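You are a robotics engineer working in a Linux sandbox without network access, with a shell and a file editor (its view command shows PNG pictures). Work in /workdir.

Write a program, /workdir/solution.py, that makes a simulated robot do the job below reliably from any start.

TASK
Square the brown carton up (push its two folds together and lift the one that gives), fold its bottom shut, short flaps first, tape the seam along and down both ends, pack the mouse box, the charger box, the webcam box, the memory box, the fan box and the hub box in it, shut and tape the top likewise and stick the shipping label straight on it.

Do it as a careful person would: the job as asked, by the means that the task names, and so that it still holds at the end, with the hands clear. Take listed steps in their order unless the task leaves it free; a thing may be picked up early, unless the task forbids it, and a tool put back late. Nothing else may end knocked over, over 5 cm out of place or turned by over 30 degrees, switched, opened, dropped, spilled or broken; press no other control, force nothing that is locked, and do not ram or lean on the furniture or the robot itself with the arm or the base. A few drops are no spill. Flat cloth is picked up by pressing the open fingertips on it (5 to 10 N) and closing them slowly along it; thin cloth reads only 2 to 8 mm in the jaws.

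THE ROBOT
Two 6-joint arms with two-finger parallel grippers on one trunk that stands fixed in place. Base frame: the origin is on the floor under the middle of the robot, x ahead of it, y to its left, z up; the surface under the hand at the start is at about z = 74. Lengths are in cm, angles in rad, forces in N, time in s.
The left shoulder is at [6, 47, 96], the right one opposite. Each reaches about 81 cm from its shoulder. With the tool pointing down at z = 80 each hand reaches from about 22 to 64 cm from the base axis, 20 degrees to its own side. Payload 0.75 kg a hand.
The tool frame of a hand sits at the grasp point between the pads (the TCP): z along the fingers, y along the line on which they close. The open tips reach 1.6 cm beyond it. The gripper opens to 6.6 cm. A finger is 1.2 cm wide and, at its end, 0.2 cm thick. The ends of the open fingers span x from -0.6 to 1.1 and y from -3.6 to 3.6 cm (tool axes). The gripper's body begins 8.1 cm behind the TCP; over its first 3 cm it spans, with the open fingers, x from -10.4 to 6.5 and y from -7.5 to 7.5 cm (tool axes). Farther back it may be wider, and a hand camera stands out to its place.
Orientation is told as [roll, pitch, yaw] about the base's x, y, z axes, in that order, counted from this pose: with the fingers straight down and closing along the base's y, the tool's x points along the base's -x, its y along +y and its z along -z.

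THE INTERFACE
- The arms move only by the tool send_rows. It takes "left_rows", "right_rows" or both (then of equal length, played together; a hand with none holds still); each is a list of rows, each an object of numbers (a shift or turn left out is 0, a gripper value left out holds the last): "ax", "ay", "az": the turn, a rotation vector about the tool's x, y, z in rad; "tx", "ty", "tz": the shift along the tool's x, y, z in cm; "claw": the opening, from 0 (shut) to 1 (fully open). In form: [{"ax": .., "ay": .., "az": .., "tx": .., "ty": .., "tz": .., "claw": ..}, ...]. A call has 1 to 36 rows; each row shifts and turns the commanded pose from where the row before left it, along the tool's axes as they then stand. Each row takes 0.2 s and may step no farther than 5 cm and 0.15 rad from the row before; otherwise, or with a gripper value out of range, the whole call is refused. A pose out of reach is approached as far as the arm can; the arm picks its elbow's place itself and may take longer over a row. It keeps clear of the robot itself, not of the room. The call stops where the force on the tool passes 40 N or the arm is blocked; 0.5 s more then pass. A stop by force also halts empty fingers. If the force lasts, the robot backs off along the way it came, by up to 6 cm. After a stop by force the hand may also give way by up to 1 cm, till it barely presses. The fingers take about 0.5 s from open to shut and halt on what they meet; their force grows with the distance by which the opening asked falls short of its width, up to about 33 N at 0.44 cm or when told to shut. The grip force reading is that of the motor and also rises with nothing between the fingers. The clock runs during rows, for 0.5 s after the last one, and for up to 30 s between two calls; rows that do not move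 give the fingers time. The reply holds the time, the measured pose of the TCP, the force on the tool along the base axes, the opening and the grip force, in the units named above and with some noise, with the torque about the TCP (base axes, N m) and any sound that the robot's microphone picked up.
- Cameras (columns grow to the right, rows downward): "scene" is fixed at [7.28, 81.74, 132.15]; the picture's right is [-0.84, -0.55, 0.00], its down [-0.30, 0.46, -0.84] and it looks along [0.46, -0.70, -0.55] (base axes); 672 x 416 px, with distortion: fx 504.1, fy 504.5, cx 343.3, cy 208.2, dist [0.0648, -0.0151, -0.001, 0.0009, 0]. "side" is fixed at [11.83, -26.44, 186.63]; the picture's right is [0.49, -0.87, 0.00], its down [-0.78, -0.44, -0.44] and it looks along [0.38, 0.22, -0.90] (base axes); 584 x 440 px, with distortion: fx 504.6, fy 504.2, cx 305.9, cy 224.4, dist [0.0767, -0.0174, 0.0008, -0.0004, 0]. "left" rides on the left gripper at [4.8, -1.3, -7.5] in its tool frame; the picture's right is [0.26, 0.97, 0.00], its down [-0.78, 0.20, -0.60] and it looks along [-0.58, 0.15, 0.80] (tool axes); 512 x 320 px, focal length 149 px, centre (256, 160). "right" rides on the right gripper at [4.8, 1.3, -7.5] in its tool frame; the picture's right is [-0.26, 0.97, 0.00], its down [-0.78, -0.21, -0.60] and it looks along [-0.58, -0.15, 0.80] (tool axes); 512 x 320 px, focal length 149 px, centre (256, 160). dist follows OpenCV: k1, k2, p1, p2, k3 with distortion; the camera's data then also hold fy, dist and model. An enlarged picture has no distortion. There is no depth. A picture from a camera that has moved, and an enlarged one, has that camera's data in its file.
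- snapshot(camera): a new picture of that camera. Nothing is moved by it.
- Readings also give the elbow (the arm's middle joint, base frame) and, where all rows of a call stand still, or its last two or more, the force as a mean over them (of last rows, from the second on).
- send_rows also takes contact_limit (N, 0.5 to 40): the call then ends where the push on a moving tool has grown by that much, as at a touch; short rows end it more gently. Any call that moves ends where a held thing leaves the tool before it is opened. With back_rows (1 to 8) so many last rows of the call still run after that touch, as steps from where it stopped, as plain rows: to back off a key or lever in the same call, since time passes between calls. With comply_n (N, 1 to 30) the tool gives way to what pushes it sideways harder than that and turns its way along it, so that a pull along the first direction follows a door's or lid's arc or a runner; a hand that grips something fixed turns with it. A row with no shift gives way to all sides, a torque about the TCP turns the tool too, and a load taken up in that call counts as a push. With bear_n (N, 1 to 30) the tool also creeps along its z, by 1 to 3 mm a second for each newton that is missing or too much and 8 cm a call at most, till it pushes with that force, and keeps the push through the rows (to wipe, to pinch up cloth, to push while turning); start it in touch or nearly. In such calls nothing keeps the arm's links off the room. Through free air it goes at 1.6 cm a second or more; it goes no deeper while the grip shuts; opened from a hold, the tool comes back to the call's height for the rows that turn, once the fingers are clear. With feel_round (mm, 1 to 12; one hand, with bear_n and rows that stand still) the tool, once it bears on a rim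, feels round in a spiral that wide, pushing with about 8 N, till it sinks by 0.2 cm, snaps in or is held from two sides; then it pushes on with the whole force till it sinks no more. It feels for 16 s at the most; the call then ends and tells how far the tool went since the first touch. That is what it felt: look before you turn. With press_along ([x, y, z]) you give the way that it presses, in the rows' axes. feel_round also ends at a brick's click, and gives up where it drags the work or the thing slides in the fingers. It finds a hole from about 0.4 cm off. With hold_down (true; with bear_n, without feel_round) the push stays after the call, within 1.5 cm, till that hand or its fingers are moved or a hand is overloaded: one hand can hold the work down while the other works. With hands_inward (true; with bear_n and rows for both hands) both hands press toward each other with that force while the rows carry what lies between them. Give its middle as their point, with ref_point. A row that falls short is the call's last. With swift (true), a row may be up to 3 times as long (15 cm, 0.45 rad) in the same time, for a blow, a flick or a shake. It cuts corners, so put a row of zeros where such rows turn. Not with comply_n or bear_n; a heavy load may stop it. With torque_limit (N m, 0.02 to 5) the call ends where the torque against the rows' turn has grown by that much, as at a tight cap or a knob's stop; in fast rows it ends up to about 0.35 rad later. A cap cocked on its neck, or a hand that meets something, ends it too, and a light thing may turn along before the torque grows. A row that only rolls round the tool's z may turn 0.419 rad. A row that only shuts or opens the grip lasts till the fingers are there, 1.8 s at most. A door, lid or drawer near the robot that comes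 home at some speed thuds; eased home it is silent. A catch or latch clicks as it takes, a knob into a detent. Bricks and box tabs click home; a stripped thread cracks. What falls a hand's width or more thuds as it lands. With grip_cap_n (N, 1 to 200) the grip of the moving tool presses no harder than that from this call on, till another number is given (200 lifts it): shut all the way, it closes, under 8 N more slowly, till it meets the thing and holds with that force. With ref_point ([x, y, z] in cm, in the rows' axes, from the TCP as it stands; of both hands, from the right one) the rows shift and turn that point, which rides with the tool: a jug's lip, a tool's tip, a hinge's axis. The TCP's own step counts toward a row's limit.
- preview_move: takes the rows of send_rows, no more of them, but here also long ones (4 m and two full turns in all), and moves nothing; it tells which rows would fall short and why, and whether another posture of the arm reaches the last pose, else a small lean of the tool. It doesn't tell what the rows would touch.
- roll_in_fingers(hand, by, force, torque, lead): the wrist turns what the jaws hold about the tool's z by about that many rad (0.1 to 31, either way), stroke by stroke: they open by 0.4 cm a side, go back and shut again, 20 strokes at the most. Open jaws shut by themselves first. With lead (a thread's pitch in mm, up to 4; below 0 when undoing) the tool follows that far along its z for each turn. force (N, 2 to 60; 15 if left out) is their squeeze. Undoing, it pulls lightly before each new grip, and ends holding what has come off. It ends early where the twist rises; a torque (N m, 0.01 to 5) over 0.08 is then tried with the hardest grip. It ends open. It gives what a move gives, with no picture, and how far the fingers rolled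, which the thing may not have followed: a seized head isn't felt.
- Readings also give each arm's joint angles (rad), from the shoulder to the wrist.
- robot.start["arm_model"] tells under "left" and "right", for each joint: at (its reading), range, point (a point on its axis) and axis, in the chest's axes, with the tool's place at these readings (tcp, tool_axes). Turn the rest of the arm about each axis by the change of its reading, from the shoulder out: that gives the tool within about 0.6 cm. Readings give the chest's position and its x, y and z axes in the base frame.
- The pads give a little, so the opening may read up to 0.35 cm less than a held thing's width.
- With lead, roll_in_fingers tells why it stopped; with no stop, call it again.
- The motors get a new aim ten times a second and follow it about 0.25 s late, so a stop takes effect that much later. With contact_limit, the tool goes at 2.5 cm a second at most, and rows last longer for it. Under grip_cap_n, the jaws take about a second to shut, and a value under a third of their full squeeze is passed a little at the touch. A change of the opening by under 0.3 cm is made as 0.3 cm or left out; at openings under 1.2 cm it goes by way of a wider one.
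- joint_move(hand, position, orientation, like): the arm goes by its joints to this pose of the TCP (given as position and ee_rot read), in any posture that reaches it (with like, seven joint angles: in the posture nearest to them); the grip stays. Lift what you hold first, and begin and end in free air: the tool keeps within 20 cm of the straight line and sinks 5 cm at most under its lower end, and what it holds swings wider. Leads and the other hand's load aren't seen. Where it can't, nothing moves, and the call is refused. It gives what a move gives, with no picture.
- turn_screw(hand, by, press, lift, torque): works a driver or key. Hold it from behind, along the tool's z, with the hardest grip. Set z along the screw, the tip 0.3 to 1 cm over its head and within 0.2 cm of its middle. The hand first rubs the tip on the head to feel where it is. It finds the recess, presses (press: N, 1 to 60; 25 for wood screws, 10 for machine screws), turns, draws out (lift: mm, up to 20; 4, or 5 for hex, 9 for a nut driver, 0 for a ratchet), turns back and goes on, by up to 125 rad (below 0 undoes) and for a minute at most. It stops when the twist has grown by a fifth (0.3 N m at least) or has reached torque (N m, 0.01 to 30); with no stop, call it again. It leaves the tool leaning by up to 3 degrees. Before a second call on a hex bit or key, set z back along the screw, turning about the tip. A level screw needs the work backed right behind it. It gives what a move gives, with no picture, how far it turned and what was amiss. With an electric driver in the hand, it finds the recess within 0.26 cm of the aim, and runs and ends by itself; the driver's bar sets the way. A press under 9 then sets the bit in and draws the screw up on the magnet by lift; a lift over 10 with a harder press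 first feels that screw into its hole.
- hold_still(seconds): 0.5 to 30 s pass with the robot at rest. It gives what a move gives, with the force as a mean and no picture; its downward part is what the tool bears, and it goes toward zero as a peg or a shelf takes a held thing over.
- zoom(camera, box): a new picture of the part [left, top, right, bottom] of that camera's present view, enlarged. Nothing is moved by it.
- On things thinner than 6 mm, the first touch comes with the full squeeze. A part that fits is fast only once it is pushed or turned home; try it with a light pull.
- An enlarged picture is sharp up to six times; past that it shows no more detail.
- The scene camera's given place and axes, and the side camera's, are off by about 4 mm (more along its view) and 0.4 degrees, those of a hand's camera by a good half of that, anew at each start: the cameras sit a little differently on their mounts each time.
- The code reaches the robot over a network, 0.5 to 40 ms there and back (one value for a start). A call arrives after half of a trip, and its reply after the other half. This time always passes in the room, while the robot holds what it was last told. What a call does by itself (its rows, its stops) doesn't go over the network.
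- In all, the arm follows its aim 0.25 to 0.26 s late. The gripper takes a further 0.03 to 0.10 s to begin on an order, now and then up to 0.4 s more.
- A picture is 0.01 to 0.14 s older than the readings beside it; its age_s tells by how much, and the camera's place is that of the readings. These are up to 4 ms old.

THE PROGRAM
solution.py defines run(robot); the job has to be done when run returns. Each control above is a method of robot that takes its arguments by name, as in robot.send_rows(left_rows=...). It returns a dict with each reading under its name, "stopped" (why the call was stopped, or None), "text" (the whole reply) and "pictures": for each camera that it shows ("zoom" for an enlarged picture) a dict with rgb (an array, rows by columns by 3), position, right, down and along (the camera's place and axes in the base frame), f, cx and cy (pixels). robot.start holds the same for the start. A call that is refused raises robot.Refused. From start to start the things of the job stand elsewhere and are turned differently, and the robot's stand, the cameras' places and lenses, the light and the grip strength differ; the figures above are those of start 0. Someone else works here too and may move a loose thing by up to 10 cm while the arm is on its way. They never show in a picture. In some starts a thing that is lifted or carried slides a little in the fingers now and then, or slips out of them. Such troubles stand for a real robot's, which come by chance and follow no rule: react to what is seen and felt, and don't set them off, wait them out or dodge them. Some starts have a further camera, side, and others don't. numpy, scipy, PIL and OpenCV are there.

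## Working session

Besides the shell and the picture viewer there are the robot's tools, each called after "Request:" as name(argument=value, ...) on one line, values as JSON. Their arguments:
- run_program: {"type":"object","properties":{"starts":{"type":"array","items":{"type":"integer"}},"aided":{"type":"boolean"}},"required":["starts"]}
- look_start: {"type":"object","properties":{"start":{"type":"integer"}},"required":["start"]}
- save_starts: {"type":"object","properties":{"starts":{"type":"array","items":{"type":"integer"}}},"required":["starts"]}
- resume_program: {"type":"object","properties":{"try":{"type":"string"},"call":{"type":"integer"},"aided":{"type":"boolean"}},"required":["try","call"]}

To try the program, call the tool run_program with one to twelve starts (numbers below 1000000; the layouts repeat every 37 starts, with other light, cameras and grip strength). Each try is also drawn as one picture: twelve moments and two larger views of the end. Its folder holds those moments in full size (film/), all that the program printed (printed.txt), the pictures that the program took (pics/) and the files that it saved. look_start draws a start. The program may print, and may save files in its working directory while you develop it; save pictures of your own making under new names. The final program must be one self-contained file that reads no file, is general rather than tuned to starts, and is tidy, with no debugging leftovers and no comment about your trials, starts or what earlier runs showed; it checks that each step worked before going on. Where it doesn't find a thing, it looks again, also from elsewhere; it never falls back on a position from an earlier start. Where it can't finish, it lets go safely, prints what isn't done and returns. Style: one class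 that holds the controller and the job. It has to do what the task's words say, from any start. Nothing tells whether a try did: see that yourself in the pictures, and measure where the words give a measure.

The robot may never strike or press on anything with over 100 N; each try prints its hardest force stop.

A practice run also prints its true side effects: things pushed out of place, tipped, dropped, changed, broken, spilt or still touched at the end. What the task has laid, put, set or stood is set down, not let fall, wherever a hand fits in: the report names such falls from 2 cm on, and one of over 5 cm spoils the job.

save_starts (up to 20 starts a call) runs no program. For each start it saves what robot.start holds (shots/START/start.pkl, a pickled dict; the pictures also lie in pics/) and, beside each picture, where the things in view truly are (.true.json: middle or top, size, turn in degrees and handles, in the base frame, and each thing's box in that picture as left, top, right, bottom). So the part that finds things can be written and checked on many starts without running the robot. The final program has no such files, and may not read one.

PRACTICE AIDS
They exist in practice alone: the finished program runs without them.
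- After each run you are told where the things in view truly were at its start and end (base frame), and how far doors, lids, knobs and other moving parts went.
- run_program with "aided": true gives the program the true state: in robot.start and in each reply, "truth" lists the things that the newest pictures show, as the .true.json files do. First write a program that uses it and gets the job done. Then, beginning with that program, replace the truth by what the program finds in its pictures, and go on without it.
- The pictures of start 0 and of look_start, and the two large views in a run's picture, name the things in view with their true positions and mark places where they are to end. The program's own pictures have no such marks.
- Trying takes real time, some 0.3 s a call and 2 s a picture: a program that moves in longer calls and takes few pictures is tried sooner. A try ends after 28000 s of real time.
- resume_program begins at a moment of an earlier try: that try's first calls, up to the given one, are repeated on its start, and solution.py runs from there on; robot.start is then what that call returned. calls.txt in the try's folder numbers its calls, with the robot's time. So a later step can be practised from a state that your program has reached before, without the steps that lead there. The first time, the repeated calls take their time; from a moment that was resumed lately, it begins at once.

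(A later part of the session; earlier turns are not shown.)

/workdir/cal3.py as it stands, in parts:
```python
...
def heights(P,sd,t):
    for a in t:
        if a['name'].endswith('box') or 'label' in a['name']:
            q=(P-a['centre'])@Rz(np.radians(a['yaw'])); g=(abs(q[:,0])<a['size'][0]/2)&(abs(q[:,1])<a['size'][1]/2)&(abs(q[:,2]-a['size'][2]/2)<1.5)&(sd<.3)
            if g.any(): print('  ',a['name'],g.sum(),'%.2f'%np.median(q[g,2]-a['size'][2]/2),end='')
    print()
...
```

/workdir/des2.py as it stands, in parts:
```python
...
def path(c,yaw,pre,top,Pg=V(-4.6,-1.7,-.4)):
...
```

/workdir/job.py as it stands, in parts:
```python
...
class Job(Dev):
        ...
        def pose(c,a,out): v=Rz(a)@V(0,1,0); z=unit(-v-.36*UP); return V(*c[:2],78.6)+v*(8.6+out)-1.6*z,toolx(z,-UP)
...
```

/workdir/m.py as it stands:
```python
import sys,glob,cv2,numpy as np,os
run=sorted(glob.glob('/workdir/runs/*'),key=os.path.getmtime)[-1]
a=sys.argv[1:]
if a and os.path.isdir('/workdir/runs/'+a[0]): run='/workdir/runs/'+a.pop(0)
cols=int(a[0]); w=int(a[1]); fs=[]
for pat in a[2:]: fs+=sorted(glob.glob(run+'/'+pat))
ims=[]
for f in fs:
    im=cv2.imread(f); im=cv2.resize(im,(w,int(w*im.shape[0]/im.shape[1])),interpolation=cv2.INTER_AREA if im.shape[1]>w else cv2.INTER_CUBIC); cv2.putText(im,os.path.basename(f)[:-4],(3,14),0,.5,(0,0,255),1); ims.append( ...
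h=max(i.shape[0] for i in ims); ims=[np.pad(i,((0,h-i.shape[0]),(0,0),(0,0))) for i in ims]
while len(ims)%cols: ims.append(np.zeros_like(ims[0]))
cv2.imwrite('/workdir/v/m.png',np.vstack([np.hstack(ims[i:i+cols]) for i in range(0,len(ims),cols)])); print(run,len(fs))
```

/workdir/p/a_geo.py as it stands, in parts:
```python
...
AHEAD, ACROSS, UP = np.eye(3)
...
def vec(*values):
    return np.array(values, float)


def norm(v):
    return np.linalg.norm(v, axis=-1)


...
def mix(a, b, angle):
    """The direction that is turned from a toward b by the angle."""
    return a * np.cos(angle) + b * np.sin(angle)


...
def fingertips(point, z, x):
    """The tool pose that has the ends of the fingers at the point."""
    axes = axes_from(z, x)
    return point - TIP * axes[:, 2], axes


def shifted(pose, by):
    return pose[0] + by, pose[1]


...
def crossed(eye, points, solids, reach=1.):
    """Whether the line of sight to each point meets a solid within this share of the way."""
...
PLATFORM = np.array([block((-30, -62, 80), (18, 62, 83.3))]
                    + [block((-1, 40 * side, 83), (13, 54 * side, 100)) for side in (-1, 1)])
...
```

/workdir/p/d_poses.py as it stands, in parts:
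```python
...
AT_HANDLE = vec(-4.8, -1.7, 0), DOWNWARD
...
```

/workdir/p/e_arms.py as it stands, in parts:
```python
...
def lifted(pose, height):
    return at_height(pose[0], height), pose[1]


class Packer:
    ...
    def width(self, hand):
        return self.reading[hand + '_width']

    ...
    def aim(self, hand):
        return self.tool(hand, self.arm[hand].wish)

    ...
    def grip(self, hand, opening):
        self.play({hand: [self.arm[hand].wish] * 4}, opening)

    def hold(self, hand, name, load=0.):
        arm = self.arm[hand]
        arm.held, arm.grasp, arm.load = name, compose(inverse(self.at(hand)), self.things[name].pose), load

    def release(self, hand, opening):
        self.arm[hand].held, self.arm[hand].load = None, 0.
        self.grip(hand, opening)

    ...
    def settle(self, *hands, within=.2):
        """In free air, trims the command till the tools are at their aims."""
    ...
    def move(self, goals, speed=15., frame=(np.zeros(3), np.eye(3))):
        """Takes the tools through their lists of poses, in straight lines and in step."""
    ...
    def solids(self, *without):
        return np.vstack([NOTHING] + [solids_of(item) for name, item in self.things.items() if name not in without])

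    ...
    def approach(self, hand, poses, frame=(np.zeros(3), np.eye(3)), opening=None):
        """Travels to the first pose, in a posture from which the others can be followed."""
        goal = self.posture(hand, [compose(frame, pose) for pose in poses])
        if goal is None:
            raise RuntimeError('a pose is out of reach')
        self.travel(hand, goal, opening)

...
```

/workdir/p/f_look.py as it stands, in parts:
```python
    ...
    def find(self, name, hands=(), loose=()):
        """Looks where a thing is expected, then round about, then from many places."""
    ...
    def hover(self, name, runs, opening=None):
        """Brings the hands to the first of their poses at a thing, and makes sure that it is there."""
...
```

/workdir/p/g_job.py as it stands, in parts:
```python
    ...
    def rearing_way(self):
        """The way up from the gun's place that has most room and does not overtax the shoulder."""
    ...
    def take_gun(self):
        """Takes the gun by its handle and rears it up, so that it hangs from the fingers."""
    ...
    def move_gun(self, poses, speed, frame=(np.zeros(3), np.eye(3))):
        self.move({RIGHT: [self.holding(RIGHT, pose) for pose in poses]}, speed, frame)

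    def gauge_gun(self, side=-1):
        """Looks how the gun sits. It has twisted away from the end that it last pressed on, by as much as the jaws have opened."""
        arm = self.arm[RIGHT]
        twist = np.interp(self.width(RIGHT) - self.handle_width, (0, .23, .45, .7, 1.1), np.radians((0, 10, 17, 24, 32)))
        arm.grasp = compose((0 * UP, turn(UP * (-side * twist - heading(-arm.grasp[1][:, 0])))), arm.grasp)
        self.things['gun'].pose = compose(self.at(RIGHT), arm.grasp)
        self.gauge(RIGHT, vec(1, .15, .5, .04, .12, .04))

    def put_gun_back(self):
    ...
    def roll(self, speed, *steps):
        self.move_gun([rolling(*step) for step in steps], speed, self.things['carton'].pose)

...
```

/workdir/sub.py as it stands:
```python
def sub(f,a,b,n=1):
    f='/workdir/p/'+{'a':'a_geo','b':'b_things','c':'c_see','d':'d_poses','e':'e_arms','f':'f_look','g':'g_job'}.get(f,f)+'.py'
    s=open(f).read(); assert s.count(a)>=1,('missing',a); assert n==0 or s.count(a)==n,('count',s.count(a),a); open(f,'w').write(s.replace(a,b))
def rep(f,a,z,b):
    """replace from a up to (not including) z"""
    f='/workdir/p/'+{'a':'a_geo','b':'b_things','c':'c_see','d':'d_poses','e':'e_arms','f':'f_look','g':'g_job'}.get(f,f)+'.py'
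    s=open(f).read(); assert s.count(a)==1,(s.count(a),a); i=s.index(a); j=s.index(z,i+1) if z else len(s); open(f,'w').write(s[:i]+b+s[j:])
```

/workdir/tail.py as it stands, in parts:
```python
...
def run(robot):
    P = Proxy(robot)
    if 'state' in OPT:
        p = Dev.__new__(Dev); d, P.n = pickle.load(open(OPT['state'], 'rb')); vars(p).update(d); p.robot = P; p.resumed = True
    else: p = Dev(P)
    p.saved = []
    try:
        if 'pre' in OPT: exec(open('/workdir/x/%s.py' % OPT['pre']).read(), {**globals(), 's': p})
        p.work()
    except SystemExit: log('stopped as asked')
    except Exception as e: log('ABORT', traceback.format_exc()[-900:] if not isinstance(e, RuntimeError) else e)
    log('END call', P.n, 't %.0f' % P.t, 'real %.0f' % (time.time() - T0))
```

```bash
cd /workdir && cat p/c_see.py; ./sl 080_start7 5 v | tail -42
```

```text
# ---------------------------------------------------------------- seeing

def view_of(camera, picture, joints, hidden):
    """A picture without distortion, with the solids that may hide things in it."""
    u, _, vt = np.linalg.svd(np.column_stack([picture['right'], picture['down'], picture['along']]))
    return SimpleNamespace(camera=camera, joints=joints, rgb=picture['rgb'], told=(vec(*picture['position']), u @ vt),
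                           focal=picture['f'], middle=vec(picture['cx'], picture['cy']), hidden=hidden, pose=None,
                           size=vec(*picture['rgb'].shape[1::-1]), shades=np.log(picture['rgb'].astype('f4') + 30))


def camera_pose(view, error):
    """Where the camera truly stood, given the error of its arm or of its mount."""
    if view.joints is None:
        return view.told[0] + error[:3], turn(error[3:]) @ view.told[1]
    place, axes = compose(inverse(forward(view.camera, view.joints)[0]), view.told)
    return compose(forward(view.camera, view.joints, error)[0], (place + error[12:15], turn(error[15:]) @ axes))


def project(view, points):
    local = (points - view.pose[0]) @ view.pose[1]
    return local[..., :2] / np.maximum(local[..., 2:], 1e-3) * view.focal + view.middle


def within(view, pixels):
    return ((pixels > 1) & (pixels < view.size - 2)).all(-1)


def sample(image, pixels, outside=0):
    flat = pixels.reshape(-1, pixels.shape[-2], 2).clip(-999, 9999).astype('f4')
    values = cv2.remap(image, flat, None, cv2.INTER_LINEAR, borderValue=outside)
    return values.reshape(pixels.shape[:-1] + image.shape[2:])


def shadow(view, solids):
    """The pixels that the solids cover."""
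    mask = np.zeros(view.rgb.shape[:2], 'u1')
    for ends in corners(solids[distances(view.pose[0][None], solids)[:, 0] > .5]):
        points = np.linspace(*ends[BOX_EDGES.T], 12).reshape(-1, 3)
        points = points[(points - view.pose[0]) @ view.pose[1][:, 2] > 1]
        if len(points) > 2:
            cv2.fillConvexPoly(mask, cv2.convexHull(project(view, points).astype('i4')), 1)
    return mask > 0


def between(values, low, high, soft):
    return np.clip(np.minimum(values - low, high - values) / soft + .5, 0, 1)


# Ranges of hue, saturation and brightness, in a picture that is balanced so that the table looks like WOOD.
WOOD = vec(.5, .41, .325)
ANY_HUE = -99, 299
COLOURS = {'hub': [(ANY_HUE, (-1, .5), (-1, .29)), (ANY_HUE, (-1, .17), (0, 9))], 'white': [(ANY_HUE, (-1, .19), (.42, 9))],
           'fan': [((-30, 14), (.3, 2), (.2, 9))], 'memory': [((80, 175), (.16, 2), (.1, 9))],
           'webcam': [((40, 70), (.5, 2), (.3, 9))], 'mouse': [((190, 255), (.2, 2), (.15, 9))],
           'card': [((32, 62), (.22, .62), (.2, 9))], 'gun': [((-30, 14), (.35, 2), (.2, 9)), ((10, 44), (.56, 2), (.2, 9))]}
COLOUR_OF = {'charger': 'white', 'feeder': 'white', 'label': 'white', 'lying': 'card', 'tube': 'card', 'crate': 'card'}


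def balanced(view):
    """The picture's hue, saturation and brightness."""
    hsv = cv2.cvtColor(cv2.GaussianBlur(view.rgb.astype('f4'), (0, 0), 1.2) * (WOOD / view.wood).astype('f4'), cv2.COLOR_RGB2HSV)
    return wrap(hsv[..., 0] - 90, 360) + 90, hsv[..., 1], hsv[..., 2]


def evidence(view, kind, others):
    """For each pixel: from -1 to 1, whether it has this kind of thing's colour, and whether it is in sight."""
    channels = balanced(view)
    like = np.max([np.prod([between(c, *r, soft) for c, r, soft in zip(channels, ranges, (4, .1, .1))], 0)
                   for ranges in COLOURS[COLOUR_OF.get(kind, kind)]], 0)
    sight = ~shadow(view, view.hidden)
    return np.dstack([np.where(shadow(view, others), -.5, 2 * like - 1) * sight, sight]).astype('f4')


def grid(middle, half_x, half_y, step):
    x, y = (np.arange(-(half // step), half // step + 1) * step for half in (half_x, half_y))
    return middle + np.dstack(np.meshgrid(x, y)) @ np.eye(3)[:2]


def spots(item, views, images, half_x, half_y, count=5):
    """The places round the thing's own where there is a patch of its colour and size."""
    painted = placed(shape(item.kind, item.angles)[2], item.pose)
    ends = corners(painted).reshape(-1, 3)
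    middle, size = ends.mean(0), np.sqrt(np.ptp(ends[:, :2], axis=0).prod()) / 2.5
    points = grid(middle, half_x + size, half_y + size, 1.)
    colour, sight = np.sum([sample(image, project(view, points)) for view, image in zip(views, images)], 0).transpose(2, 0, 1)
    colour = (colour - .3) / (sight + .3)
    patch = cv2.morphologyEx(colour, cv2.MORPH_TOPHAT, np.ones((int(2.2 * size) * 2 + 1,) * 2, 'u1'))
    patch = cv2.GaussianBlur(patch, (0, 0), size * .7)
    peaks = np.flatnonzero((patch == cv2.dilate(patch, np.ones((7, 7), 'u1'))) & (patch > .4 * patch.max()))
    return item.pose[0] - middle + points.reshape(-1, 3)[peaks[np.argsort(-patch.flat[peaks])[:count]]]


def search(item, views, images, radius, turns):
    """The thing, shifted and turned on the level to where its outline best fits its colour."""
    _, edges, painted = shape(item.kind, item.angles)
    edges = edges[::max(1, len(edges) // 120)]
    shifts = grid(0 * UP, radius, radius, max(.5, radius / 8)).reshape(-1, 3)
    score, seen = np.zeros((2, len(turns), len(shifts)))
    for view, image in zip(views, images):
        for i, angle in enumerate(turns):
            pose = item.pose[0], turn(UP * angle) @ item.pose[1]
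            ends = edges @ pose[1].T + pose[0]
            aside = max(.55, radius / 8) * unit(np.cross(ends[:, 1] - ends[:, 0], ends[:, 0] - view.pose[0]))
            points = np.vstack([ends.mean(1) + aside, ends.mean(1) - aside])
            inside = crossed(view.pose[0], points, placed(painted, pose), 9)
            rim = np.tile(inside[:len(ends)] != inside[len(ends):], 2)
            if rim.any():
                values = sample(image, project(view, points[rim] + shifts[:, None]))
                score[i] += values[..., 0] @ (2. * inside[rim] - 1) / rim.sum()
                seen[i] += values[..., 1].mean(1)
    score /= seen + .3
    i, j = np.unravel_index(score.argmax(), score.shape)
    return thing(item.kind, item.pose[0] + shifts[j], 0, item.angles, turn(UP * turns[i]) @ item.pose[1]), score[i, j]


def world_edges(item):
    return shape(item.kind, item.angles)[1] @ item.pose[1].T + item.pose[0]


def edge_marks(view, ends, solids, reach):
    """Across each edge that is in sight: where, in cm from it, the picture has edges, and how clear they are."""
    eye = view.pose[0]
    probes = np.linspace(ends[:, 0], ends[:, 1], 7, axis=1)[:, 1:-1]
    pixels = project(view, probes)
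    scale = view.focal / np.maximum((ends.mean(1) - eye) @ view.pose[1][:, 2], 1)
    along = (pixels[:, -1] - pixels[:, 0])
    index = np.flatnonzero(within(view, pixels).all(1) & (norm(along) > np.maximum(2.5, .3 * scale)))
    points = probes[index, ::2].reshape(-1, 3)
    covered = crossed(eye, points, grown(solids, -np.minimum(.04, solids[:, 1] / 2)), 1 - .1 / norm(points - eye))
    index = index[~(covered | crossed(eye, points, view.hidden)).reshape(-1, 3).any(1)]
    if not len(index):
        return None
    normal, scale = unit(along[index]) @ [[0, 1], [-1, 0]], scale[index]
    step = np.maximum(reach / 14, .6 / scale)
    offsets = np.arange(-16, 17) * step[:, None]
    grid = pixels[index, :, None] + (normal * scale[:, None])[:, None, None] * offsets[:, None, :, None]
    profile = sample(view.shades, grid.clip(0, view.size - 1)).mean(1)
    contrast = norm(profile[:, 2:] - profile[:, :-2])
    before, peak, after = contrast[:, :-2], contrast[:, 1:-1], contrast[:, 2:]
    fine = .5 * (after - before) / np.maximum(2 * peak - before - after, 1e-6)
    clear = ((peak > before) & (peak >= after)) * peak ** 2 / (peak ** 2 + .07 ** 2)
    return SimpleNamespace(view=view, index=index, pixels=project(view, ends[index].mean(1)), normal=normal / scale[:, None],
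                           offsets=offsets[:, 2:-2] + fine.clip(-.5, .5) * step[:, None], clear=clear,
                           noise=np.hypot(.07, .5 / scale))


def edge_shifts(marks, ends):
    return np.concatenate([((project(m.view, ends[m.index].mean(1)) - m.pixels) * m.normal).sum(1) for m in marks])


def fit(item, views, others, freedom, reaches=(1., .5)):
    """The thing, moved within its freedom till its edges lie on those of the pictures.

    Its quality is the share of the edges in sight that were found, its doubt the uncertainty that is left.
    """
    free = np.flatnonzero(freedom)
    basis = np.diag(freedom)[free]
    moved, best = np.zeros(len(free)), item
    for reach in reaches:
        ends, solids = world_edges(best), np.vstack([solids_of(best), others])
        marks = [m for m in (edge_marks(view, ends, solids, reach) for view in views) if m]
        if not marks:
            return SimpleNamespace(**{**vars(item), 'quality': 0., 'doubt': freedom + 9, 'marks': []})
        slopes = np.column_stack([edge_shifts(marks, world_edges(nudged(item, moved @ basis + 1e-3 * b))) / 1e-3 for b in basis])
        offsets, clear, noise = (np.concatenate([getattr(m, key) for m in marks]) for key in ('offsets', 'clear', 'noise'))
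        step = np.zeros(len(free))
        for width in np.r_[np.geomspace(reach / 2.5, .04, 8), .04, .04]:
            spread = np.hypot(width, noise)
            chance = clear * np.exp(-.5 * ((offsets - (slopes @ step)[:, None]) / spread[:, None]) ** 2)
            total = chance.sum(1)
            target, weight = (chance * offsets).sum(1) / (total + 1e-9), total / (total + .15) / spread ** 2
            normal = slopes.T @ (slopes * weight[:, None]) + np.eye(len(free))
            step = np.linalg.solve(normal, slopes.T @ (weight * target) - moved)
        moved += step
        best = nudged(item, moved @ basis)
    best.quality = np.average(np.minimum(total / .6, 1), weights=1 / noise)
    best.doubt = np.zeros(len(freedom))
    best.doubt[free] = freedom[free] * np.sqrt(np.diag(np.linalg.inv(normal)))
    best.marks = marks, target, weight
    return best


ON_TABLE = vec(2, 2, 0, 0, 0, .3)
ALL_ROUND = np.radians(np.arange(-180, 180, 12))
HALF_ROUND = np.radians(np.arange(-90, 90, 12))


def best_match(item, views, others, freedom, turns, half=None):
    """The thing as the pictures show it, near its own place or, with a half size, in a field round that."""
    images = [evidence(view, item.kind, others) for view in views]
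    radius = 2.5 if item.kind in BOXES else 4
    places = [item.pose[0]] if half is None else spots(item, views, images, *half)
    found = []
    for place in places:
        guess = thing(item.kind, place, 0, item.angles, item.pose[1])
        near = [i for i, view in enumerate(views) if within(view, project(view, place))] or [0]
        some = [views[i] for i in near], [images[i] for i in near]
        if half is not None:
            guess = search(guess, *some, 2 * radius, turns)[0]
        guess, colour = search(guess, *some, radius, turns if half is None else np.radians(np.arange(-12, 13, 4)))
        found.append(fit(guess, views, others, freedom))
        found[-1].colour = colour
    return max(found, key=lambda match: match.quality + match.colour, default=None)


# ---------------------------------------------------------------- calibration

CALIBRATION_POSTURES = np.array([PARK, (-.18, .11, 2.12, 1.65, 1.09, 1.41), (1.04, .9, .57, -.32, 2.02, .35),
                                 (.92, -.7, 2.8, -1.78, .63, -.44), (1.11, .8, .62, -.9, 1.55, -2.23),
                                 (.08, .31, 1.61, .48, 1.46, -1.15), (1.38, .47, 1.72, 1.66, -1.16, 1.22)])
ARM_SPREAD = np.r_[np.radians([1, 1, 1, 4, 3, 4]), .5, .5, .2, np.radians([.4] * 3), [.2] * 3, np.radians([.23] * 3)]
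MOUNT_SPREAD = np.r_[[.4] * 3, np.radians([.4] * 3)]
SLOPE = mix(UP, AHEAD, np.radians(30))
FEATURE_PLANES = ((vec(70, 35, TABLE) + 36 * SLOPE, -SLOPE, (70, 38), 9), (vec(75, 60, 76), -AHEAD, (120, 55), 7))


def features(view, corner, down, size, scale):
    """Features of the picture as it falls on a plane: their places on it, rays, descriptors and sizes."""
    plane = np.array([-ACROSS, down]) / scale
    pixels = project(view, corner + np.dstack(np.meshgrid(*(np.arange(n * scale) for n in size))) @ plane)
    image = sample(cv2.cvtColor(view.rgb, cv2.COLOR_RGB2GRAY), pixels)
    sift = cv2.SIFT_create(1500, contrastThreshold=.02, enable_precise_upscale=True)
    mask = cv2.erode(within(view, pixels).astype('u1'), np.ones((9, 9), 'u1'))
    points = list({point.pt: point for point in sift.detect(image, mask)}.values())
    if len(points) < 6:
        return None
    for point in points:
        point.angle = 0
    points, descriptors = sift.compute(image, points)
    places = corner + np.array([point.pt for point in points]) @ plane
    return (places, unit((places - view.pose[0]) @ view.pose[1]),
            np.sqrt(descriptors / descriptors.sum(1, keepdims=True)), np.log([point.size for point in points]))


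def matched_rays(views):
    """Rays of two views that meet the same feature: rows of both views' numbers and both rays."""
    rows = []
    for plane in FEATURE_PLANES:
        found = [(i, f) for i, f in enumerate(features(view, *plane) for view in views) if f]
        for (i, a), (j, b) in itertools.combinations(found, 2):
            cost = 2 - 2 * a[2] @ b[2].T
            cost[(norm(a[0][:, None] - b[0]) > 10) | (np.abs(a[3][:, None] - b[3]) > .5)] = 9
            partner, two = cost.argmin(1), np.partition(cost, 1, axis=1)[:, :2]
            good = (cost.argmin(0)[partner] == np.arange(len(cost))) & (two[:, 0] < .6 * np.minimum(two[:, 1], .5))
            if good.sum() >= 6:
                rows.append(np.c_[np.tile([i, j], (good.sum(), 1)), a[1][good], b[1][partner[good]]])
    return np.vstack(rows) if rows else np.zeros((0, 8))


def ray_misses(views, rays):
    """The angle by which the rays of each pair pass each other."""
    eyes, axes = (np.array(part) for part in zip(*(view.pose for view in views)))
    i, j = rays[:, :2].astype(int).T
    first, second = np.einsum('nij,nj->ni', axes[i], rays[:, 2:5]), np.einsum('nij,nj->ni', axes[j], rays[:, 5:])
    a, b = np.cross(eyes[j] - eyes[i], first), np.cross(eyes[j] - eyes[i], second)
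    return (a * second).sum(1) / (np.hypot(norm(a), norm(b)) + 1e-3)


def adjust(views, errors, rays, widths, fitted=()):
    """The errors of arms and mounts that make the rays meet and the edges of things on the table fit."""
    spread = {c: ARM_SPREAD if c in HANDS else MOUNT_SPREAD for c in errors}
    bounds = np.cumsum([len(s) for s in spread.values()])
    state = np.concatenate([errors[c] / spread[c] for c in errors] + [np.zeros(3 * len(fitted))])
    edge_weight = [item.marks[2] / 2 for item in fitted]

    def misses(state):
        *parts, moves = np.split(state, bounds)
        errors.update({c: part * spread[c] for c, part in zip(errors, parts)})
        for view in views:
            view.pose = camera_pose(view, errors[view.camera])
        out = [ray_misses(views, rays)]
        for item, (x, y, yaw) in zip(fitted, moves.reshape(-1, 3)):
            ends = world_edges(nudged(item, np.r_[x, y, 0, 0, 0, yaw / 5, 0 * item.angles]))
            out.append(edge_shifts(item.marks[0], ends) - item.marks[1])
        return np.concatenate(out)

    for width in widths:
        miss = misses(state)
        slopes = np.column_stack([(misses(state + 1e-4 * e) - miss) / 1e-4 for e in np.eye(len(state))])
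        step = 0 * state
        for _ in range(5):
            rest = (miss + slopes @ step)[:len(rays)]
            weight = np.concatenate([1 / (1 + (rest / width) ** 2) ** 2 / (2 * width) ** 2] + edge_weight)
            step = -np.linalg.solve(slopes.T @ (slopes * weight[:, None]) + np.eye(len(state)), slopes.T @ (weight * miss) + state)
        state = state + step
    return (np.abs(misses(state)[:len(rays)]) < .004).sum()


 302 heard: rip
 . 302 t521 r [51.5 -6.2 108.2] lag[0.5 -0.4 0.1] F[8. 2. -6.] w2.42 T-0.70 h-3.4 tape_end:1637 tape_seam:1676
 . 303 t522 r [51.5 -6.2 108.4] lag[0.6 -0.4 0.2] F[10. 3. -6.] w2.52 T-0.77 h-3.0 tape_end:1637 tape_seam:1676
 . 304 t522 r [51.4 -6.2 108.3] lag[0.6 -0.4 0.2] F[12. 4. -5.] w2.60 T-0.88 h-2.9 tape_end:1637 tape_seam:1676
 . 305 t523 r [51.4 -6.2 108.3] lag[0.6 -0.4 0.2] F[14. 4. -5.] w2.68 T-1.00 h-2.6 tape_end:1637 tape_seam:1676
 308 gauge gun slid [0.65 0.02 -0.04] [0.6 0.8 -0.4] w 2.68 | err [-0.13 -0.04 -0.1] -0.4 tilt 91 | gauge_gun:1599 tape_end:1638 tape_seam:1676
 . 309 t524 r [51.4 -6.2 108.4] lag[0.5 -0.4 -0.] F[5. 1. -9.] w2.68 T-0.90 h-4.4 tape_end:1641 tape_seam:1676
 310 heard: rip, rip
 . 310 t528 r [51.5 -6.2 111.7] lag[0.6 -0.4 -0.2] F[7. 0. -8.] w2.68 T-0.79 h-1.0 tape_end:1641 tape_seam:1676
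 . 311 t529 r [52.4 -6. 112.5] lag[-0.2 -0.2 0.5] F[-9. -4. -6.] w2.18 T0.14 h0.4 tape_end:1646 tape_seam:1676
 314 gauge gun slid [0.2 0.01 -0.14] [-0. 1. 0.6] w 2.18 | err [-0.13 0.06 -0.01] 0.1 tilt 92 | gauge_gun:1599 tape_end:1647 tape_seam:1676
 . 315 t532 r [47.8 -5.8 115.7] lag[0. 0.1 -0.3] F[9. 4. -4.] w2.18 T0.13 h2.7 roll:1611 tape_seam:1677
 316 heard: rip
 . 316 t534 r [47.5 -5.9 114.1] lag[-0.2 -0.1 1.4] F[2. 1. 5.] w2.18 T0.08 h1.1 roll:1611 tape_seam:1678
 317 heard: rip, rip
 . 317 t536 r [42.8 -6.1 114.] lag[-0. -0.3 1.7] F[7. 2. 3.] w2.18 T-0.09 h1.1 roll:1611 tape_seam:1680
 . 318 t539 l [36.5 0.3 93.2] lag[0.4 -0.4 1.9] F[-1. 1. 14.] w0.00 tape_seam:1681
 319 heard: rip, rip, rip
 . 319 t544 r [27.1 -6.1 114.] lag[0. -0.3 1.7] F[5. 3. 6.] w2.18 T-0.14 h1.1 roll:1611 tape_seam:1682
 . 320 t547 r [22.1 -5.8 114.2] lag[0.1 0. -0.] F[4. 5. -4.] w2.18 T0.14 h1.5 roll:1611 tape_seam:1684
 . 321 t548 r [15.3 -5.8 111.3] lag[0. -0. -0.] F[4. 6. -5.] w2.18 T0.20 h0.3 roll:1611 tape_seam:1685
 . 322 t550 r [8.7 -6.6 104.5] lag[0.1 -0.1 0.4] F[0. 0. -1.] w2.18 T0.34 h-0.7 roll:1611 tape_end:1627 tape_seam:1686
 . 323 t551 r [8.5 -6.5 103.8] lag[-0.1 -0. -0.3] F[-1. 0. -2.] w2.18 T0.36 h-1.0 settle:902 tape_end:1628 tape_seam:1686
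 . 324 t552 r [8.7 -6.4 104.1] lag[0.2 0.1 -0.] F[0. 1. -9.] w2.18 T0.25 h-0.6 settle:902 tape_end:1628 tape_seam:1686
 325 heard: rip
 . 325 t553 r [9.8 -6.4 104.4] lag[-0.3 0.1 0.3] F[-5. -5. -2.] w2.38 T0.80 h1.7 tape_end:1637 tape_seam:1686
 . 326 t554 r [9.9 -6.4 104.4] lag[-0.3 0.1 0.3] F[-5. -4. -2.] w2.48 T0.87 h2.7 tape_end:1637 tape_seam:1686
 . 327 t555 r [9.8 -6.4 104.4] lag[-0.4 0.1 0.3] F[-6. -4. -4.] w2.56 T0.97 h3.3 tape_end:1637 tape_seam:1686
 . 328 t556 r [9.9 -6.4 104.4] lag[-0.3 0.1 0.4] F[-5. -4. -3.] w2.64 T1.05 h3.9 tape_end:1637 tape_seam:1686
 331 gauge gun slid [0.33 -0.07 0.21] [-0.3 -3.4 0.3] w 2.64 | err [-0.03 0. 0.06] -0.4 tilt 89 | gauge_gun:1599 tape_end:1638 tape_seam:1686
 . 332 t557 r [10. -6.4 104.7] lag[-0.3 0.1 -0.2] F[-3. 0. -11.] w2.66 T0.98 h-1.2 tape_end:1641 tape_seam:1686
 333 heard: rip
 . 333 t561 r [10.1 -6.5 101.7] lag[-0.2 0. 0.2] F[-4. 0. 0.] w2.68 T0.83 h-4.2 tape_end:1641 tape_seam:1686
 . 334 t562 r [9.9 -6.5 101.7] lag[-0.4 0.1 0.1] F[-7. -1. -1.] w2.78 T1.22 h-3.5 tape_end:1637 tape_seam:1686
 337 gauge gun slid [0.08 0.16 -0.1] [-0.4 0.6 0.7] w 2.78 | err [-0.02 -0.02 -0.] -0.6 tilt 88 | gauge_gun:1599 tape_end:1638 tape_seam:1686
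 338 heard: rip, rip
 . 338 t566 r [10. -6.4 105.4] lag[-0.3 0.1 -0.1] F[-5. 1. -11.] w2.82 T1.10 h-0.5 tape_end:1641 tape_seam:1686
 339 heard: rip, rip
 . 339 t570 r [10.1 -6.5 101.4] lag[-0.2 0. 0.2] F[-4. 1. -0.] w2.82 T0.92 h-4.6 tape_end:1641 tape_seam:1686
ERROR 5 339 RuntimeError('a pose is out of reach') ['tape_seam:1686', 'tape_end:1646', 'move:933']
ABORT a pose is out of reach
END call 339 t 570 real 88
```

```bash
cd /workdir && cat sub.py && cat > /tmp/e.py <<'EOF'
import sys; sys.path.insert(0,'/workdir')
from sub import sub, rep
sub('g', "heights = [-4.3, -1][::side]\n        self.roll(6, (13.3 * side, heights[0] + .3, tilt))", "heights = [-4.6, -1][::side]\n        self.roll(6, (13.3 * side, heights[0] + .5, tilt))")
sub('g', """        out = shifted(free, (self.aim(RIGHT)[0] - free[0]) * UP)
        self.move({RIGHT: [out if side > 0 else (out[0] - 2 * inward, self.aim(RIGHT)[1])]}, 6)
""", """        self.move({RIGHT: [lifted(free, max(free[0][2], self.aim(RIGHT)[0][2]))]}, 6)
""")
sub('g', "heights, torque = [height + .3 * np.sign(height + 2.5) for height in heights], torque + .1", "heights, torque = [height + .2 * np.sign(height + 2.5) for height in heights], torque + .1")
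sub('g', '''    def rearing_way(self):
        """The way up from the gun's place that has most room and does not overtax the shoulder."""
        home, others = self.things['gun'].pose, np.vstack([PLATFORM, self.solids('gun')])
''', '''    def rearing_way(self, home):
        """The way up from the gun's place that has most room and does not overtax the shoulder."""
        others = np.vstack([PLATFORM, self.solids('gun')])
''')
rep('g', "    def take_gun(self):", "    def move_gun(self", '''    def take_gun(self):
        """Takes the gun by its handle and rears it up, so that it hangs from the fingers."""
        left_at = self.things['gun'].pose
        frame = self.hover('gun', {RIGHT: [shifted(AT_HANDLE, 10 * UP), AT_HANDLE]}, 4.6)
        if self.gun_home is None or norm(frame[0] - left_at[0]) > 2:
            self.gun_home = frame
        way = self.rearing_way(frame)
        self.move({RIGHT: [shifted(AT_HANDLE, 4 * UP)]}, 12, frame)
        self.settle(RIGHT)
        self.move({RIGHT: [AT_HANDLE]}, 6, frame)
        self.settle(RIGHT, within=.3)
        self.grip(RIGHT, 0)
        self.handle_width = self.width(RIGHT)
        if abs(self.handle_width - 2.1) > .3:
            raise RuntimeError('the tape gun is not in the fingers')
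        self.hold(RIGHT, 'gun', 4.4)
        self.move_gun(way[1:], 8)

''')
rep('g', "    def put_gun_back(self):", "    def roll(self", '''    def put_gun_back(self):
        way = self.rearing_way(self.gun_home)[::-1]
        self.move_gun(way[:1], 10)
        self.gauge_gun()
        self.move_gun(way, 8)
        self.release(RIGHT, 4.6)
        self.things['gun'].pose = self.gun_home
        self.move({RIGHT: [shifted(self.aim(RIGHT), 12 * UP)]})
        self.find('gun', [RIGHT])

''')
sub('e', "self.gun_way = self.handle_width", "self.gun_home = self.handle_width")
rep('g', "        wipe = [fingertips(edge", "    # ------------------------------------------------------------ the whole job", '''        dabs = [fingertips(edge + vec(along, 0, rise), mix(-UP, AHEAD, .5), -AHEAD)
                for along in np.linspace(-.7, -10.7, 9) for rise in (1, -.5, 1)]
        self.approach(RIGHT, [shifted(dabs[0], 4 * UP)] + dabs, frame, 4)
        self.move({RIGHT: dabs[:1]}, 8, frame)
        self.move({RIGHT: dabs[1:]}, 3, frame)
        self.move({RIGHT: [shifted(dabs[-1], 6 * UP)]}, 8, frame)

''')
sub('g', "lays it beside the tape from its far edge on, and wipes it down", "lays it beside the tape from its far edge on, and presses it down")
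EOF
python3 /tmp/e.py && sed -i "s/vars(p).update(d); p.robot = P/p.gun_home = None; vars(p).update(d); p.robot = P/" tail.py && ./build run=072_start7 from=5 tries=0
```

```text
def sub(f,a,b,n=1):
    f='/workdir/p/'+{'a':'a_geo','b':'b_things','c':'c_see','d':'d_poses','e':'e_arms','f':'f_look','g':'g_job'}.get(f,f)+'.py'
    s=open(f).read(); assert s.count(a)>=1,('missing',a); assert n==0 or s.count(a)==n,('count',s.count(a),a); open(f,'w').write(s.replace(a,b))
def rep(f,a,z,b):
    """replace from a up to (not including) z"""
    f='/workdir/p/'+{'a':'a_geo','b':'b_things','c':'c_see','d':'d_poses','e':'e_arms','f':'f_look','g':'g_job'}.get(f,f)+'.py'
    s=open(f).read(); assert s.count(a)==1,(s.count(a),a); i=s.index(a); j=s.index(z,i+1) if z else len(s); open(f,'w').write(s[:i]+b+s[j:])
resume 072_start7 call 263
```

Request:
resume_program(try="072_start7", call=263, aided=true)

```text
start 7: the program ran to its end; ended at 557 s after 66 calls; force stops 0; side effects: parcel back bottom is still touched; parcel gun is still touched; picture: runs/081_start7/film.png
truly, at the start (base frame, cm): brown carton middle [38.3, 10.3, 74.2], turned -70.0 degrees; mouse box middle [47.7, 34.4, 75.9], turned -76.0 degrees; brown carton inside top [34.1, 8.8, 82.3], turned -70.0 degrees; charger box middle [32.4, 45.8, 75.7], turned 35.0 degrees; webcam box middle [61.7, 29.8, 76.3], turned -133.0 degrees; memory box middle [44.0, 44.7, 75.0], turned -122.0 degrees; fan box middle [53.6, 48.4, 75.2], turned -87.0 degrees; hub box middle [60.6, 19.7, 75.2], turned -98.0 degrees; shipping label middle [61.9, -39.9, 81.5], turned -82.0 degrees; brown carton front bottom flap middle [29.7, 7.3, 74.2], turned to 0.0 degrees (shut 90.0, open 0.0); brown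 carton left bottom flap middle [29.1, 10.2, 74.8], turned to 0.0 degrees (shut 90.0, open 0.0); brown carton back bottom flap middle [35.1, -7.8, 75.1], turned to 0.0 degrees (shut 90.0, open 0.0); brown carton left wall middle [37.3, 13.1, 74.8], turned to 2.0 degrees (shut 90.0, open 0.0); brown carton right bottom flap middle [36.4, -10.5, 74.5], turned to -0.0 degrees (shut 90.0, open 0.0); brown carton back wall middle [43.7, -4.8, 75.1], turned to 178.0 degrees (shut 90.0, open 0.0); brown carton right wall middle [44.7, -7.6, 74.5], turned to 2.0 degrees (shut 90.0, open 0.0)
truly, at the end (base frame, cm): brown carton middle [38.0, -14.6, 87.1], turned 0.0 degrees; mouse box middle [34.6, 58.7, 75.9], turned -60.0 degrees; brown carton inside top [38.1, -6.4, 91.6], turned 0.0 degrees; charger box middle [32.4, 45.8, 75.7], turned 35.0 degrees; webcam box middle [56.9, 58.6, 76.3], turned 30.0 degrees; memory box middle [44.0, 44.7, 75.0], turned -122.0 degrees; fan box middle [53.6, 48.4, 75.2], turned -87.0 degrees; hub box middle [44.9, 60.2, 75.2], turned 8.0 degrees; shipping label middle [61.9, -39.9, 81.5], turned -82.0 degrees; brown carton back bottom flap middle [38.3, -2.3, 92.2], turned to 90.3 degrees (shut 90.0, open 0.0); brown carton back wall middle [38.3, 1.8, 87.1], turned to 90.7 degrees (shut 90.0, open 0.0); red tape gun middle [16.5, -6.4, 106.5], turned 2.0 degrees; brown carton left bottom flap middle [31.0, -6.4, 91.8], turned to 90.0 degrees (shut 90.0, open 0.0); brown carton front bottom flap middle [38.0, -10.5, 92.2], turned to 90.3 degrees (shut 90.0, open 0.0); brown carton right bottom flap middle [45.3, -6.4, 91.8], turned to 90.0 degrees (shut 90.0, open 0.0); brown carton left wall middle [27.0, -6.3, 87.1], turned to 89.3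 degrees (shut 90.0, open 0.0)
truly, parts that move: brown carton front bottom flap turns from 90 (shut) to 0 (open) degrees: 0 at the start, 0 to 90.3 on the way, 90.3 at the end; brown carton left bottom flap turns from 90 (shut) to 0 (open) degrees: 0 at the start, 0 to 90 on the way, 90 at the end; brown carton back bottom flap turns from 90 (shut) to 0 (open) degrees: 0 at the start, -0.1 to 90.3 on the way, 90.3 at the end; brown carton left wall turns from 90 (shut) to 0 (open) degrees: 2 at the start, 2 to 89.4 on the way, 89.3 at the end; brown carton right bottom flap turns from 90 (shut) to 0 (open) degrees: -0 at the start, -0 to 90 on the way, 90 at the end; brown carton back wall turns from 90 (shut) to 0 (open) degrees: 178 at the start, 90.6 to 178 on the way, 90.7 at the end; brown carton right wall turns from 90 (shut) to 0 (open) degrees: 2 at the start, 2 to 89.4 on the way, 89.4 at the end; brown carton front top flap turns from 90 (shut) to 0 (open) degrees: 1.1 at the start, 1.1 to 1.1 on the way, 1.1 at the end
```

```bash
cd /workdir && ./sl 081_start7 5 v | tail -16 | cut -c1-200
```

```text
 319 heard: rip, rip, rip
 . 319 t543 r [27.2 -6.2 113.4] lag[0. -0.3 1.7] F[6. 4. 5.] w2.18 T-0.12 h1.2 roll:1614 tape_seam:1684
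 . 320 t546 r [22.2 -5.9 113.6] lag[0. 0.1 -0.1] F[5. 5. -4.] w2.18 T0.12 h1.4 roll:1614 tape_seam:1686
 . 321 t548 r [15.7 -5.9 110.9] lag[0.2 0. 0.1] F[3. 5. -5.] w2.18 T0.24 h0.4 roll:1614 tape_seam:1687
 . 322 t550 r [9.1 -6.7 104.5] lag[0.1 -0. 0.4] F[1. 0. 0.] w2.18 T0.32 h-0.5 roll:1614 tape_end:1630 tape_seam:1688
 . 323 t551 r [9. -6.7 103.8] lag[0. -0.1 -0.2] F[1. 1. -0.] w2.18 T0.33 h-0.9 settle:902 tape_end:1631 tape_seam:1688
 . 324 t552 r [8.9 -6.5 104.1] lag[-0.1 0.2 -0.] F[0. 0. -9.] w2.18 T0.31 h-0.5 settle:902 tape_end:1631 tape_seam:1688
 . 325 t553 r [9.1 -6.7 104.3] lag[0.1 -0.1 0.3] F[0. 6. -8.] w2.18 T0.33 h-0.2 settle:902 tape_end:1631 tape_seam:1688
 . 326 t554 r [10.7 -6.7 104.3] lag[0.1 0. 0.2] F[-1. -5. -3.] w2.18 T0.36 h2.2 tape_end:1640 tape_seam:1688
 . 327 t555 r [10.8 -6.7 104.3] lag[0.1 -0. 0.2] F[-2. -5. -4.] w2.18 T0.42 h4.8 tape_end:1640 tape_seam:1688
 328 heard: snap
 . 328 t556 r [11. -6.7 104.3] lag[0.2 -0. 0.3] F[-2. -5. -3.] w2.18 T0.34 h7.7 tape_end:1640 tape_seam:1688
 . 329 t557 r [11.1 -6.6 104.4] lag[0. 0.1 0.3] F[-2. -5. -3.] w2.18 T0.36 h10.5 tape_end:1640 tape_seam:1688
ERROR 5 329 RuntimeError('the roller finds no hold on the end of the carton') ['tape_seam:1688', 'tape_end:1639']
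ABORT the roller finds no hold on the end of the carton
END call 329 t 557 real 78
```

```bash
cd /workdir && cat > /tmp/e.py <<'EOF'
import sys; sys.path.insert(0,'/workdir')
from sub import sub, rep
sub('g', "heights = [-4.6, -1][::side]\n        self.roll(6, (13.3 * side, heights[0] + .5, tilt))\n        self.settle(RIGHT)", "heights = [-4.6, -1.25][::side]\n        self.roll(6, (13.3 * side, -3.3 - .8 * side, tilt))\n        self.settle(RIGHT, within=.35)")
sub('g', """        rest, twist = self.reading['right_torque'][1], 0
""", """        rest, twist = self.reading['right_torque'][1], 0
        self.move({RIGHT: [shifted(free, 1.4 * inward)]}, 5)
""")
EOF
python3 /tmp/e.py && ./build run=072_start7 from=5 tries=0
```

```text
resume 072_start7 call 263
```

Request:
resume_program(try="072_start7", call=263, aided=true)

```text
start 7: the program ran to its end; ended at 601 s after 96 calls; force stops 0; side effects: none; picture: runs/082_start7/film.png
truly, at the start (base frame, cm): brown carton middle [38.3, 10.3, 74.2], turned -70.0 degrees; mouse box middle [47.7, 34.4, 75.9], turned -76.0 degrees; brown carton inside top [34.1, 8.8, 82.3], turned -70.0 degrees; charger box middle [32.4, 45.8, 75.7], turned 35.0 degrees; webcam box middle [61.7, 29.8, 76.3], turned -133.0 degrees; memory box middle [44.0, 44.7, 75.0], turned -122.0 degrees; fan box middle [53.6, 48.4, 75.2], turned -87.0 degrees; hub box middle [60.6, 19.7, 75.2], turned -98.0 degrees; shipping label middle [61.9, -39.9, 81.5], turned -82.0 degrees; brown carton front bottom flap middle [29.7, 7.3, 74.2], turned to 0.0 degrees (shut 90.0, open 0.0); brown carton left bottom flap middle [29.1, 10.2, 74.8], turned to 0.0 degrees (shut 90.0, open 0.0); brown carton back bottom flap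 middle [35.1, -7.8, 75.1], turned to 0.0 degrees (shut 90.0, open 0.0); brown carton left wall middle [37.3, 13.1, 74.8], turned to 2.0 degrees (shut 90.0, open 0.0); brown carton right bottom flap middle [36.4, -10.5, 74.5], turned to -0.0 degrees (shut 90.0, open 0.0); brown carton back wall middle [43.7, -4.8, 75.1], turned to 178.0 degrees (shut 90.0, open 0.0); brown carton right wall middle [44.7, -7.6, 74.5], turned to 2.0 degrees (shut 90.0, open 0.0)
truly, at the end (base frame, cm): brown carton middle [38.4, -13.6, 87.1], turned 0.0 degrees; mouse box middle [34.6, 58.7, 75.9], turned -60.0 degrees; brown carton inside top [38.5, -5.4, 91.6], turned 0.0 degrees; charger box middle [32.4, 45.8, 75.7], turned 35.0 degrees; webcam box middle [56.9, 58.6, 76.3], turned 30.0 degrees; memory box middle [44.0, 44.7, 75.0], turned -122.0 degrees; fan box middle [53.6, 48.4, 75.2], turned -87.0 degrees; hub box middle [44.9, 60.2, 75.2], turned 8.0 degrees; shipping label middle [61.9, -39.9, 81.5], turned -82.0 degrees; red tape gun middle [40.8, -29.3, 76.9], turned 13.0 degrees
truly, parts that move: brown carton front bottom flap turns from 90 (shut) to 0 (open) degrees: 0 at the start, 0 to 90.3 on the way, 90.2 at the end; brown carton left bottom flap turns from 90 (shut) to 0 (open) degrees: 0 at the start, 0 to 90 on the way, 90 at the end; brown carton back bottom flap turns from 90 (shut) to 0 (open) degrees: 0 at the start, -0.1 to 90.3 on the way, 90.3 at the end; brown carton left wall turns from 90 (shut) to 0 (open) degrees: 2 at the start, 2 to 89.5 on the way, 89.5 at the end; brown carton right bottom flap turns from 90 (shut) to 0 (open) degrees: -0 at the start, -0 to 90 on the way, 90 at the end; brown carton back wall turns from 90 (shut) to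 0 (open) degrees: 178 at the start, 90.5 to 178 on the way, 90.5 at the end; brown carton right wall turns from 90 (shut) to 0 (open) degrees: 2 at the start, 2 to 89.5 on the way, 89.5 at the end; brown carton back top flap turns from 90 (shut) to 0 (open) degrees: -0.1 at the start, -0.1 to -0.1 on the way, -0.1 at the end
```

```bash
cd /workdir && ./sl 082_start7 5 v | tail -48 | cut -c1-170; grep -E "STEP|ERROR|ABORT|END" runs/082_start7/log.txt | tail -5
```

```text
 307 heard: rip, rip
 . 307 t525 r [51.5 -6.4 111.5] lag[0.5 -0.2 -0.5] F[5. 0. -8.] w2.68 T-0.76 h-1.1 tape_end:1645 tape_seam:1679
 . 308 t526 r [52.6 -6.3 112.3] lag[-0.2 -0.1 0.2] F[-9. -3. -5.] w2.18 T0.14 h0.4 tape_end:1649 tape_seam:1679
 311 gauge gun slid [0.17 0.02 -0.1] [-0.6 0.6 0.9] w 2.18 | err [-0.19 0.06 0.02] 1.8 tilt 92 | gauge_gun:1601 tape_end:1650 tape_seam:1679
 . 312 t529 r [48. -6.4 115.6] lag[0.1 0. -0.2] F[9. 4. -3.] w2.18 T0.14 h2.8 roll:1614 tape_seam:1680
 313 heard: rip
 . 313 t531 r [47.6 -6.5 113.9] lag[-0.3 -0.1 1.4] F[1. 1. 5.] w2.18 T0.06 h1.1 roll:1614 tape_seam:1681
 314 heard: rip, rip
 . 314 t534 r [42.8 -6.5 113.9] lag[-0.1 -0.2 1.7] F[7. 3. 3.] w2.18 T-0.11 h1.2 roll:1614 tape_seam:1683
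 . 315 t536 l [36.4 0.6 93.2] lag[0.3 -0.3 1.9] F[-1. 2. 14.] w0.00 tape_seam:1684
 316 heard: rip, rip, rip
 . 316 t541 r [27.1 -6.5 113.8] lag[-0. -0.3 1.7] F[4. 4. 5.] w2.18 T-0.13 h1.1 roll:1614 tape_seam:1685
 . 317 t544 r [22.2 -6.1 113.9] lag[0.1 0.1 -0.1] F[5. 5. -3.] w2.18 T0.14 h1.3 roll:1614 tape_seam:1687
 . 318 t545 r [15.4 -6.1 111.] lag[0.1 -0. -0.2] F[3. 6. -5.] w2.18 T0.24 h0.2 roll:1614 tape_seam:1688
 . 319 t548 r [8.9 -6.9 102.4] lag[0.1 -0.1 0.2] F[1. 1. -1.] w2.18 T0.36 h-2.7 roll:1614 tape_end:1630 tape_seam:1689
 . 320 t549 r [8.8 -6.7 102.3] lag[0. 0.1 0.1] F[-0. -5. -4.] w2.18 T0.38 h-2.4 settle:902 tape_end:1631 tape_seam:1689
 . 321 t550 r [10. -6.7 102.3] lag[-0.2 0.1 0.1] F[-4. -6. -2.] w2.18 T0.50 h-2.4 tape_end:1634 tape_seam:1689
 . 322 t551 r [10. -6.7 102.5] lag[-0.3 0.1 0.2] F[-4. -4. -2.] w2.40 T0.73 h-0.2 tape_end:1641 tape_seam:1689
 323 heard: rip
 . 323 t552 r [10.1 -6.7 102.4] lag[-0.4 0.1 0.1] F[-6. -4. -2.] w2.56 T0.92 h1.2 tape_end:1641 tape_seam:1689
 . 324 t553 r [10.1 -6.7 102.5] lag[-0.4 0.2 0.3] F[-6. -4. -1.] w2.68 T1.02 h2.3 tape_end:1641 tape_seam:1689
 . 325 t553 r [9.9 -6.7 102.5] lag[-0.6 0.2 0.2] F[-7. -4. -4.] w2.72 T1.16 h2.9 tape_end:1641 tape_seam:1689
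 . 326 t554 r [10. -6.7 102.4] lag[-0.6 0.2 0.2] F[-7. -5. -1.] w2.80 T1.21 h3.4 tape_end:1641 tape_seam:1689
 329 gauge gun slid [0.62 -0.02 0.04] [-0.8 -2. 1.4] w 2.80 | err [-0.04 -0.07 -0.02] -0.3 tilt 89 | gauge_gun:1601 tape_end:1642 tape_seam:1689
 330 heard: rip
 . 330 t557 r [10.2 -6.7 104.5] lag[-0.4 0.1 -0.2] F[-5. 1. -11.] w2.84 T1.11 h-1.3 tape_end:1645 tape_seam:1689
 331 heard: rip, rip
 . 331 t561 r [10.2 -6.7 101.5] lag[-0.4 0.1 0.2] F[-5. 1. -0.] w2.84 T0.96 h-4.3 tape_end:1645 tape_seam:1689
 . 332 t562 r [8.8 -6.8 102.] lag[0.1 0. -0.3] F[2. 3. -9.] w2.84 T0.22 h-8.5 tape_end:1649 tape_seam:1689
 335 gauge gun slid [-0.04 0.16 -0.02] [-0.3 0.6 2.] w 2.84 | err [-0.1 -0.1 -0.05] 0.1 tilt 88 | gauge_gun:1601 tape_end:1650 tape_seam:1689
 336 heard: snap
 . 336 t567 r [17.4 -6.2 122.] lag[0. 0. -0.] F[-2. -0. -8.] w2.66 T0.21 h8.9 roll:1614 tape_seam:1690
 . 337 t568 l [36.3 11.4 101.] lag[0. -0. -0.3] F[5. -5. 0.] w0.00 tape_seam:1691
 . 338 t571 r [37.8 -22.3 122.6] lag[-0. 0.1 0.2] F[-5. -1. -8.] w2.52 T0.19 h9.2 tape_seam:1692
 . 339 t574 r [46.8 -26.5 119.4] lag[-0.1 0.1 0.2] F[-7. 1. -5.] w2.52 T0.19 h6.1 put_gun_back:1605 tape_seam:1693
 342 gauge gun slid [0.1 0.06 0.03] [1.4 -0.2 0.1] w 2.52 | err [-0.2 0.04 -0.04] 0.6 tilt 90 | gauge_gun:1601 put_gun_back:1606 tape_seam:1693
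 . 344 t582 r [34.6 -32.5 77.6] lag[0.3 0.1 0.1] F[0. -1. 6.] w2.18 T0.26 h-15.2 put_gun_back:1607 tape_seam:1693
 . 345 t584 r [34.4 -32.6 77.4] lag[0.2 0. -0.1] F[0. -0. 3.] w4.58 grip:876 release:884 put_gun_back:1608
 . 346 t585 r [34.4 -32.4 89.3] lag[0.1 0.1 -0.1] F[0. -0. -3.] w4.58 put_gun_back:1610 tape_seam:1693
 349 spot gun gun [40.61 -29.1 76.9] yaw 13.6 q0.91 c0.79 moved 1.9 | err [-0.19 0.2 0.] 0.6 tilt 0 | put_gun_back:1611 tape_seam:1693
 351 spot carton tube [38.33 -5.39 87.1] yaw -0.1 [1. 90. 90. 88. 88.] q0.84 c0.50 moved 0.6 | err [-0.18 0.06 0.] -0.1 bab=90 baw=90 frb=90 frt=0 leb=90 rib=90 | tape_se
 . 352 t589 l [28.2 54.3 106.7] lag[0.1 0. 0.] F[6. 0. 1.] w0.00 travel:994 park:1007 check_tape:1659
 . 353 t596 r [53.9 -13.5 93.] lag[0.1 0.1 -0.1] F[-12. -3. 2.] w6.58 travel:994 peer:1054 check_tape:1660
 . 357 t601 r [28.7 -53.9 106.6] lag[0.1 0. -0.] F[5. -0. 2.] w6.58 travel:994 park:1007 check_tape:1662
 tape [0.19 0.17 0.16 0.26 0.25 0.25 0. 0. 0. 0. 0. 0. 0. 0. 0. 0. 0. 0.]
ERROR 5 359 RuntimeError('the tape does not run all along the seam and down both ends') ['tape_seam:1695', 'check_tape:1877', 'check_tape:1670']
ABORT the tape does not run all along the seam and down both ends
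END call 359 t 601 real 107
STEP 5 shut and tape the bottom call 263 t 0 real 0
ERROR 5 359 RuntimeError('the tape does not run all along the seam and down both ends') ['tape_seam:1695', 'check_tape:1877', 'check_tape:1670']
ABORT the tape does not run all along the seam and down both ends
END call 359 t 601 real 107
```

```bash
cd /workdir && cat > /tmp/e.py <<'EOF'
import sys; sys.path.insert(0,'/workdir')
from sub import sub, rep
sub('g', "lifted(free, max(free[0][2], self.aim(RIGHT)[0][2]))", "lifted(free, self.aim(RIGHT)[0][2] + 2.5 - side)")
sub('g', "frame, solids = self.things['carton'].pose, self.solids()\n", "frame, solids = self.things['carton'].pose, self.solids()\n")
sub('g', "hidden = crossed(view.pose[0], points.reshape(-1, 3), np.vstack([solids, view.hidden])).reshape(-1, 4)", "hidden = crossed(view.pose[0], points.reshape(-1, 3) + .5 * UP, np.vstack([solids, view.hidden])).reshape(-1, 4)")
EOF
python3 /tmp/e.py; grep -h "spot gun" runs/082_start7/log.txt | cut -c1-120; python3 m.py 082_start7 1 1400 'f*_tape.jpg'
```

```text
   283 spot gun gun [ 40.79 -31.03  76.9 ] yaw -0.0 q0.93 c0.76 moved 0.0 | err [-0.11  0.17  0.  ] -0.0 tilt 0 | hover:
   349 spot gun gun [ 40.61 -29.1   76.9 ] yaw 13.6 q0.91 c0.79 moved 1.9 | err [-0.19  0.2   0.  ] 0.6 tilt 0 | put_gun
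/workdir/runs/082_start7 1
```

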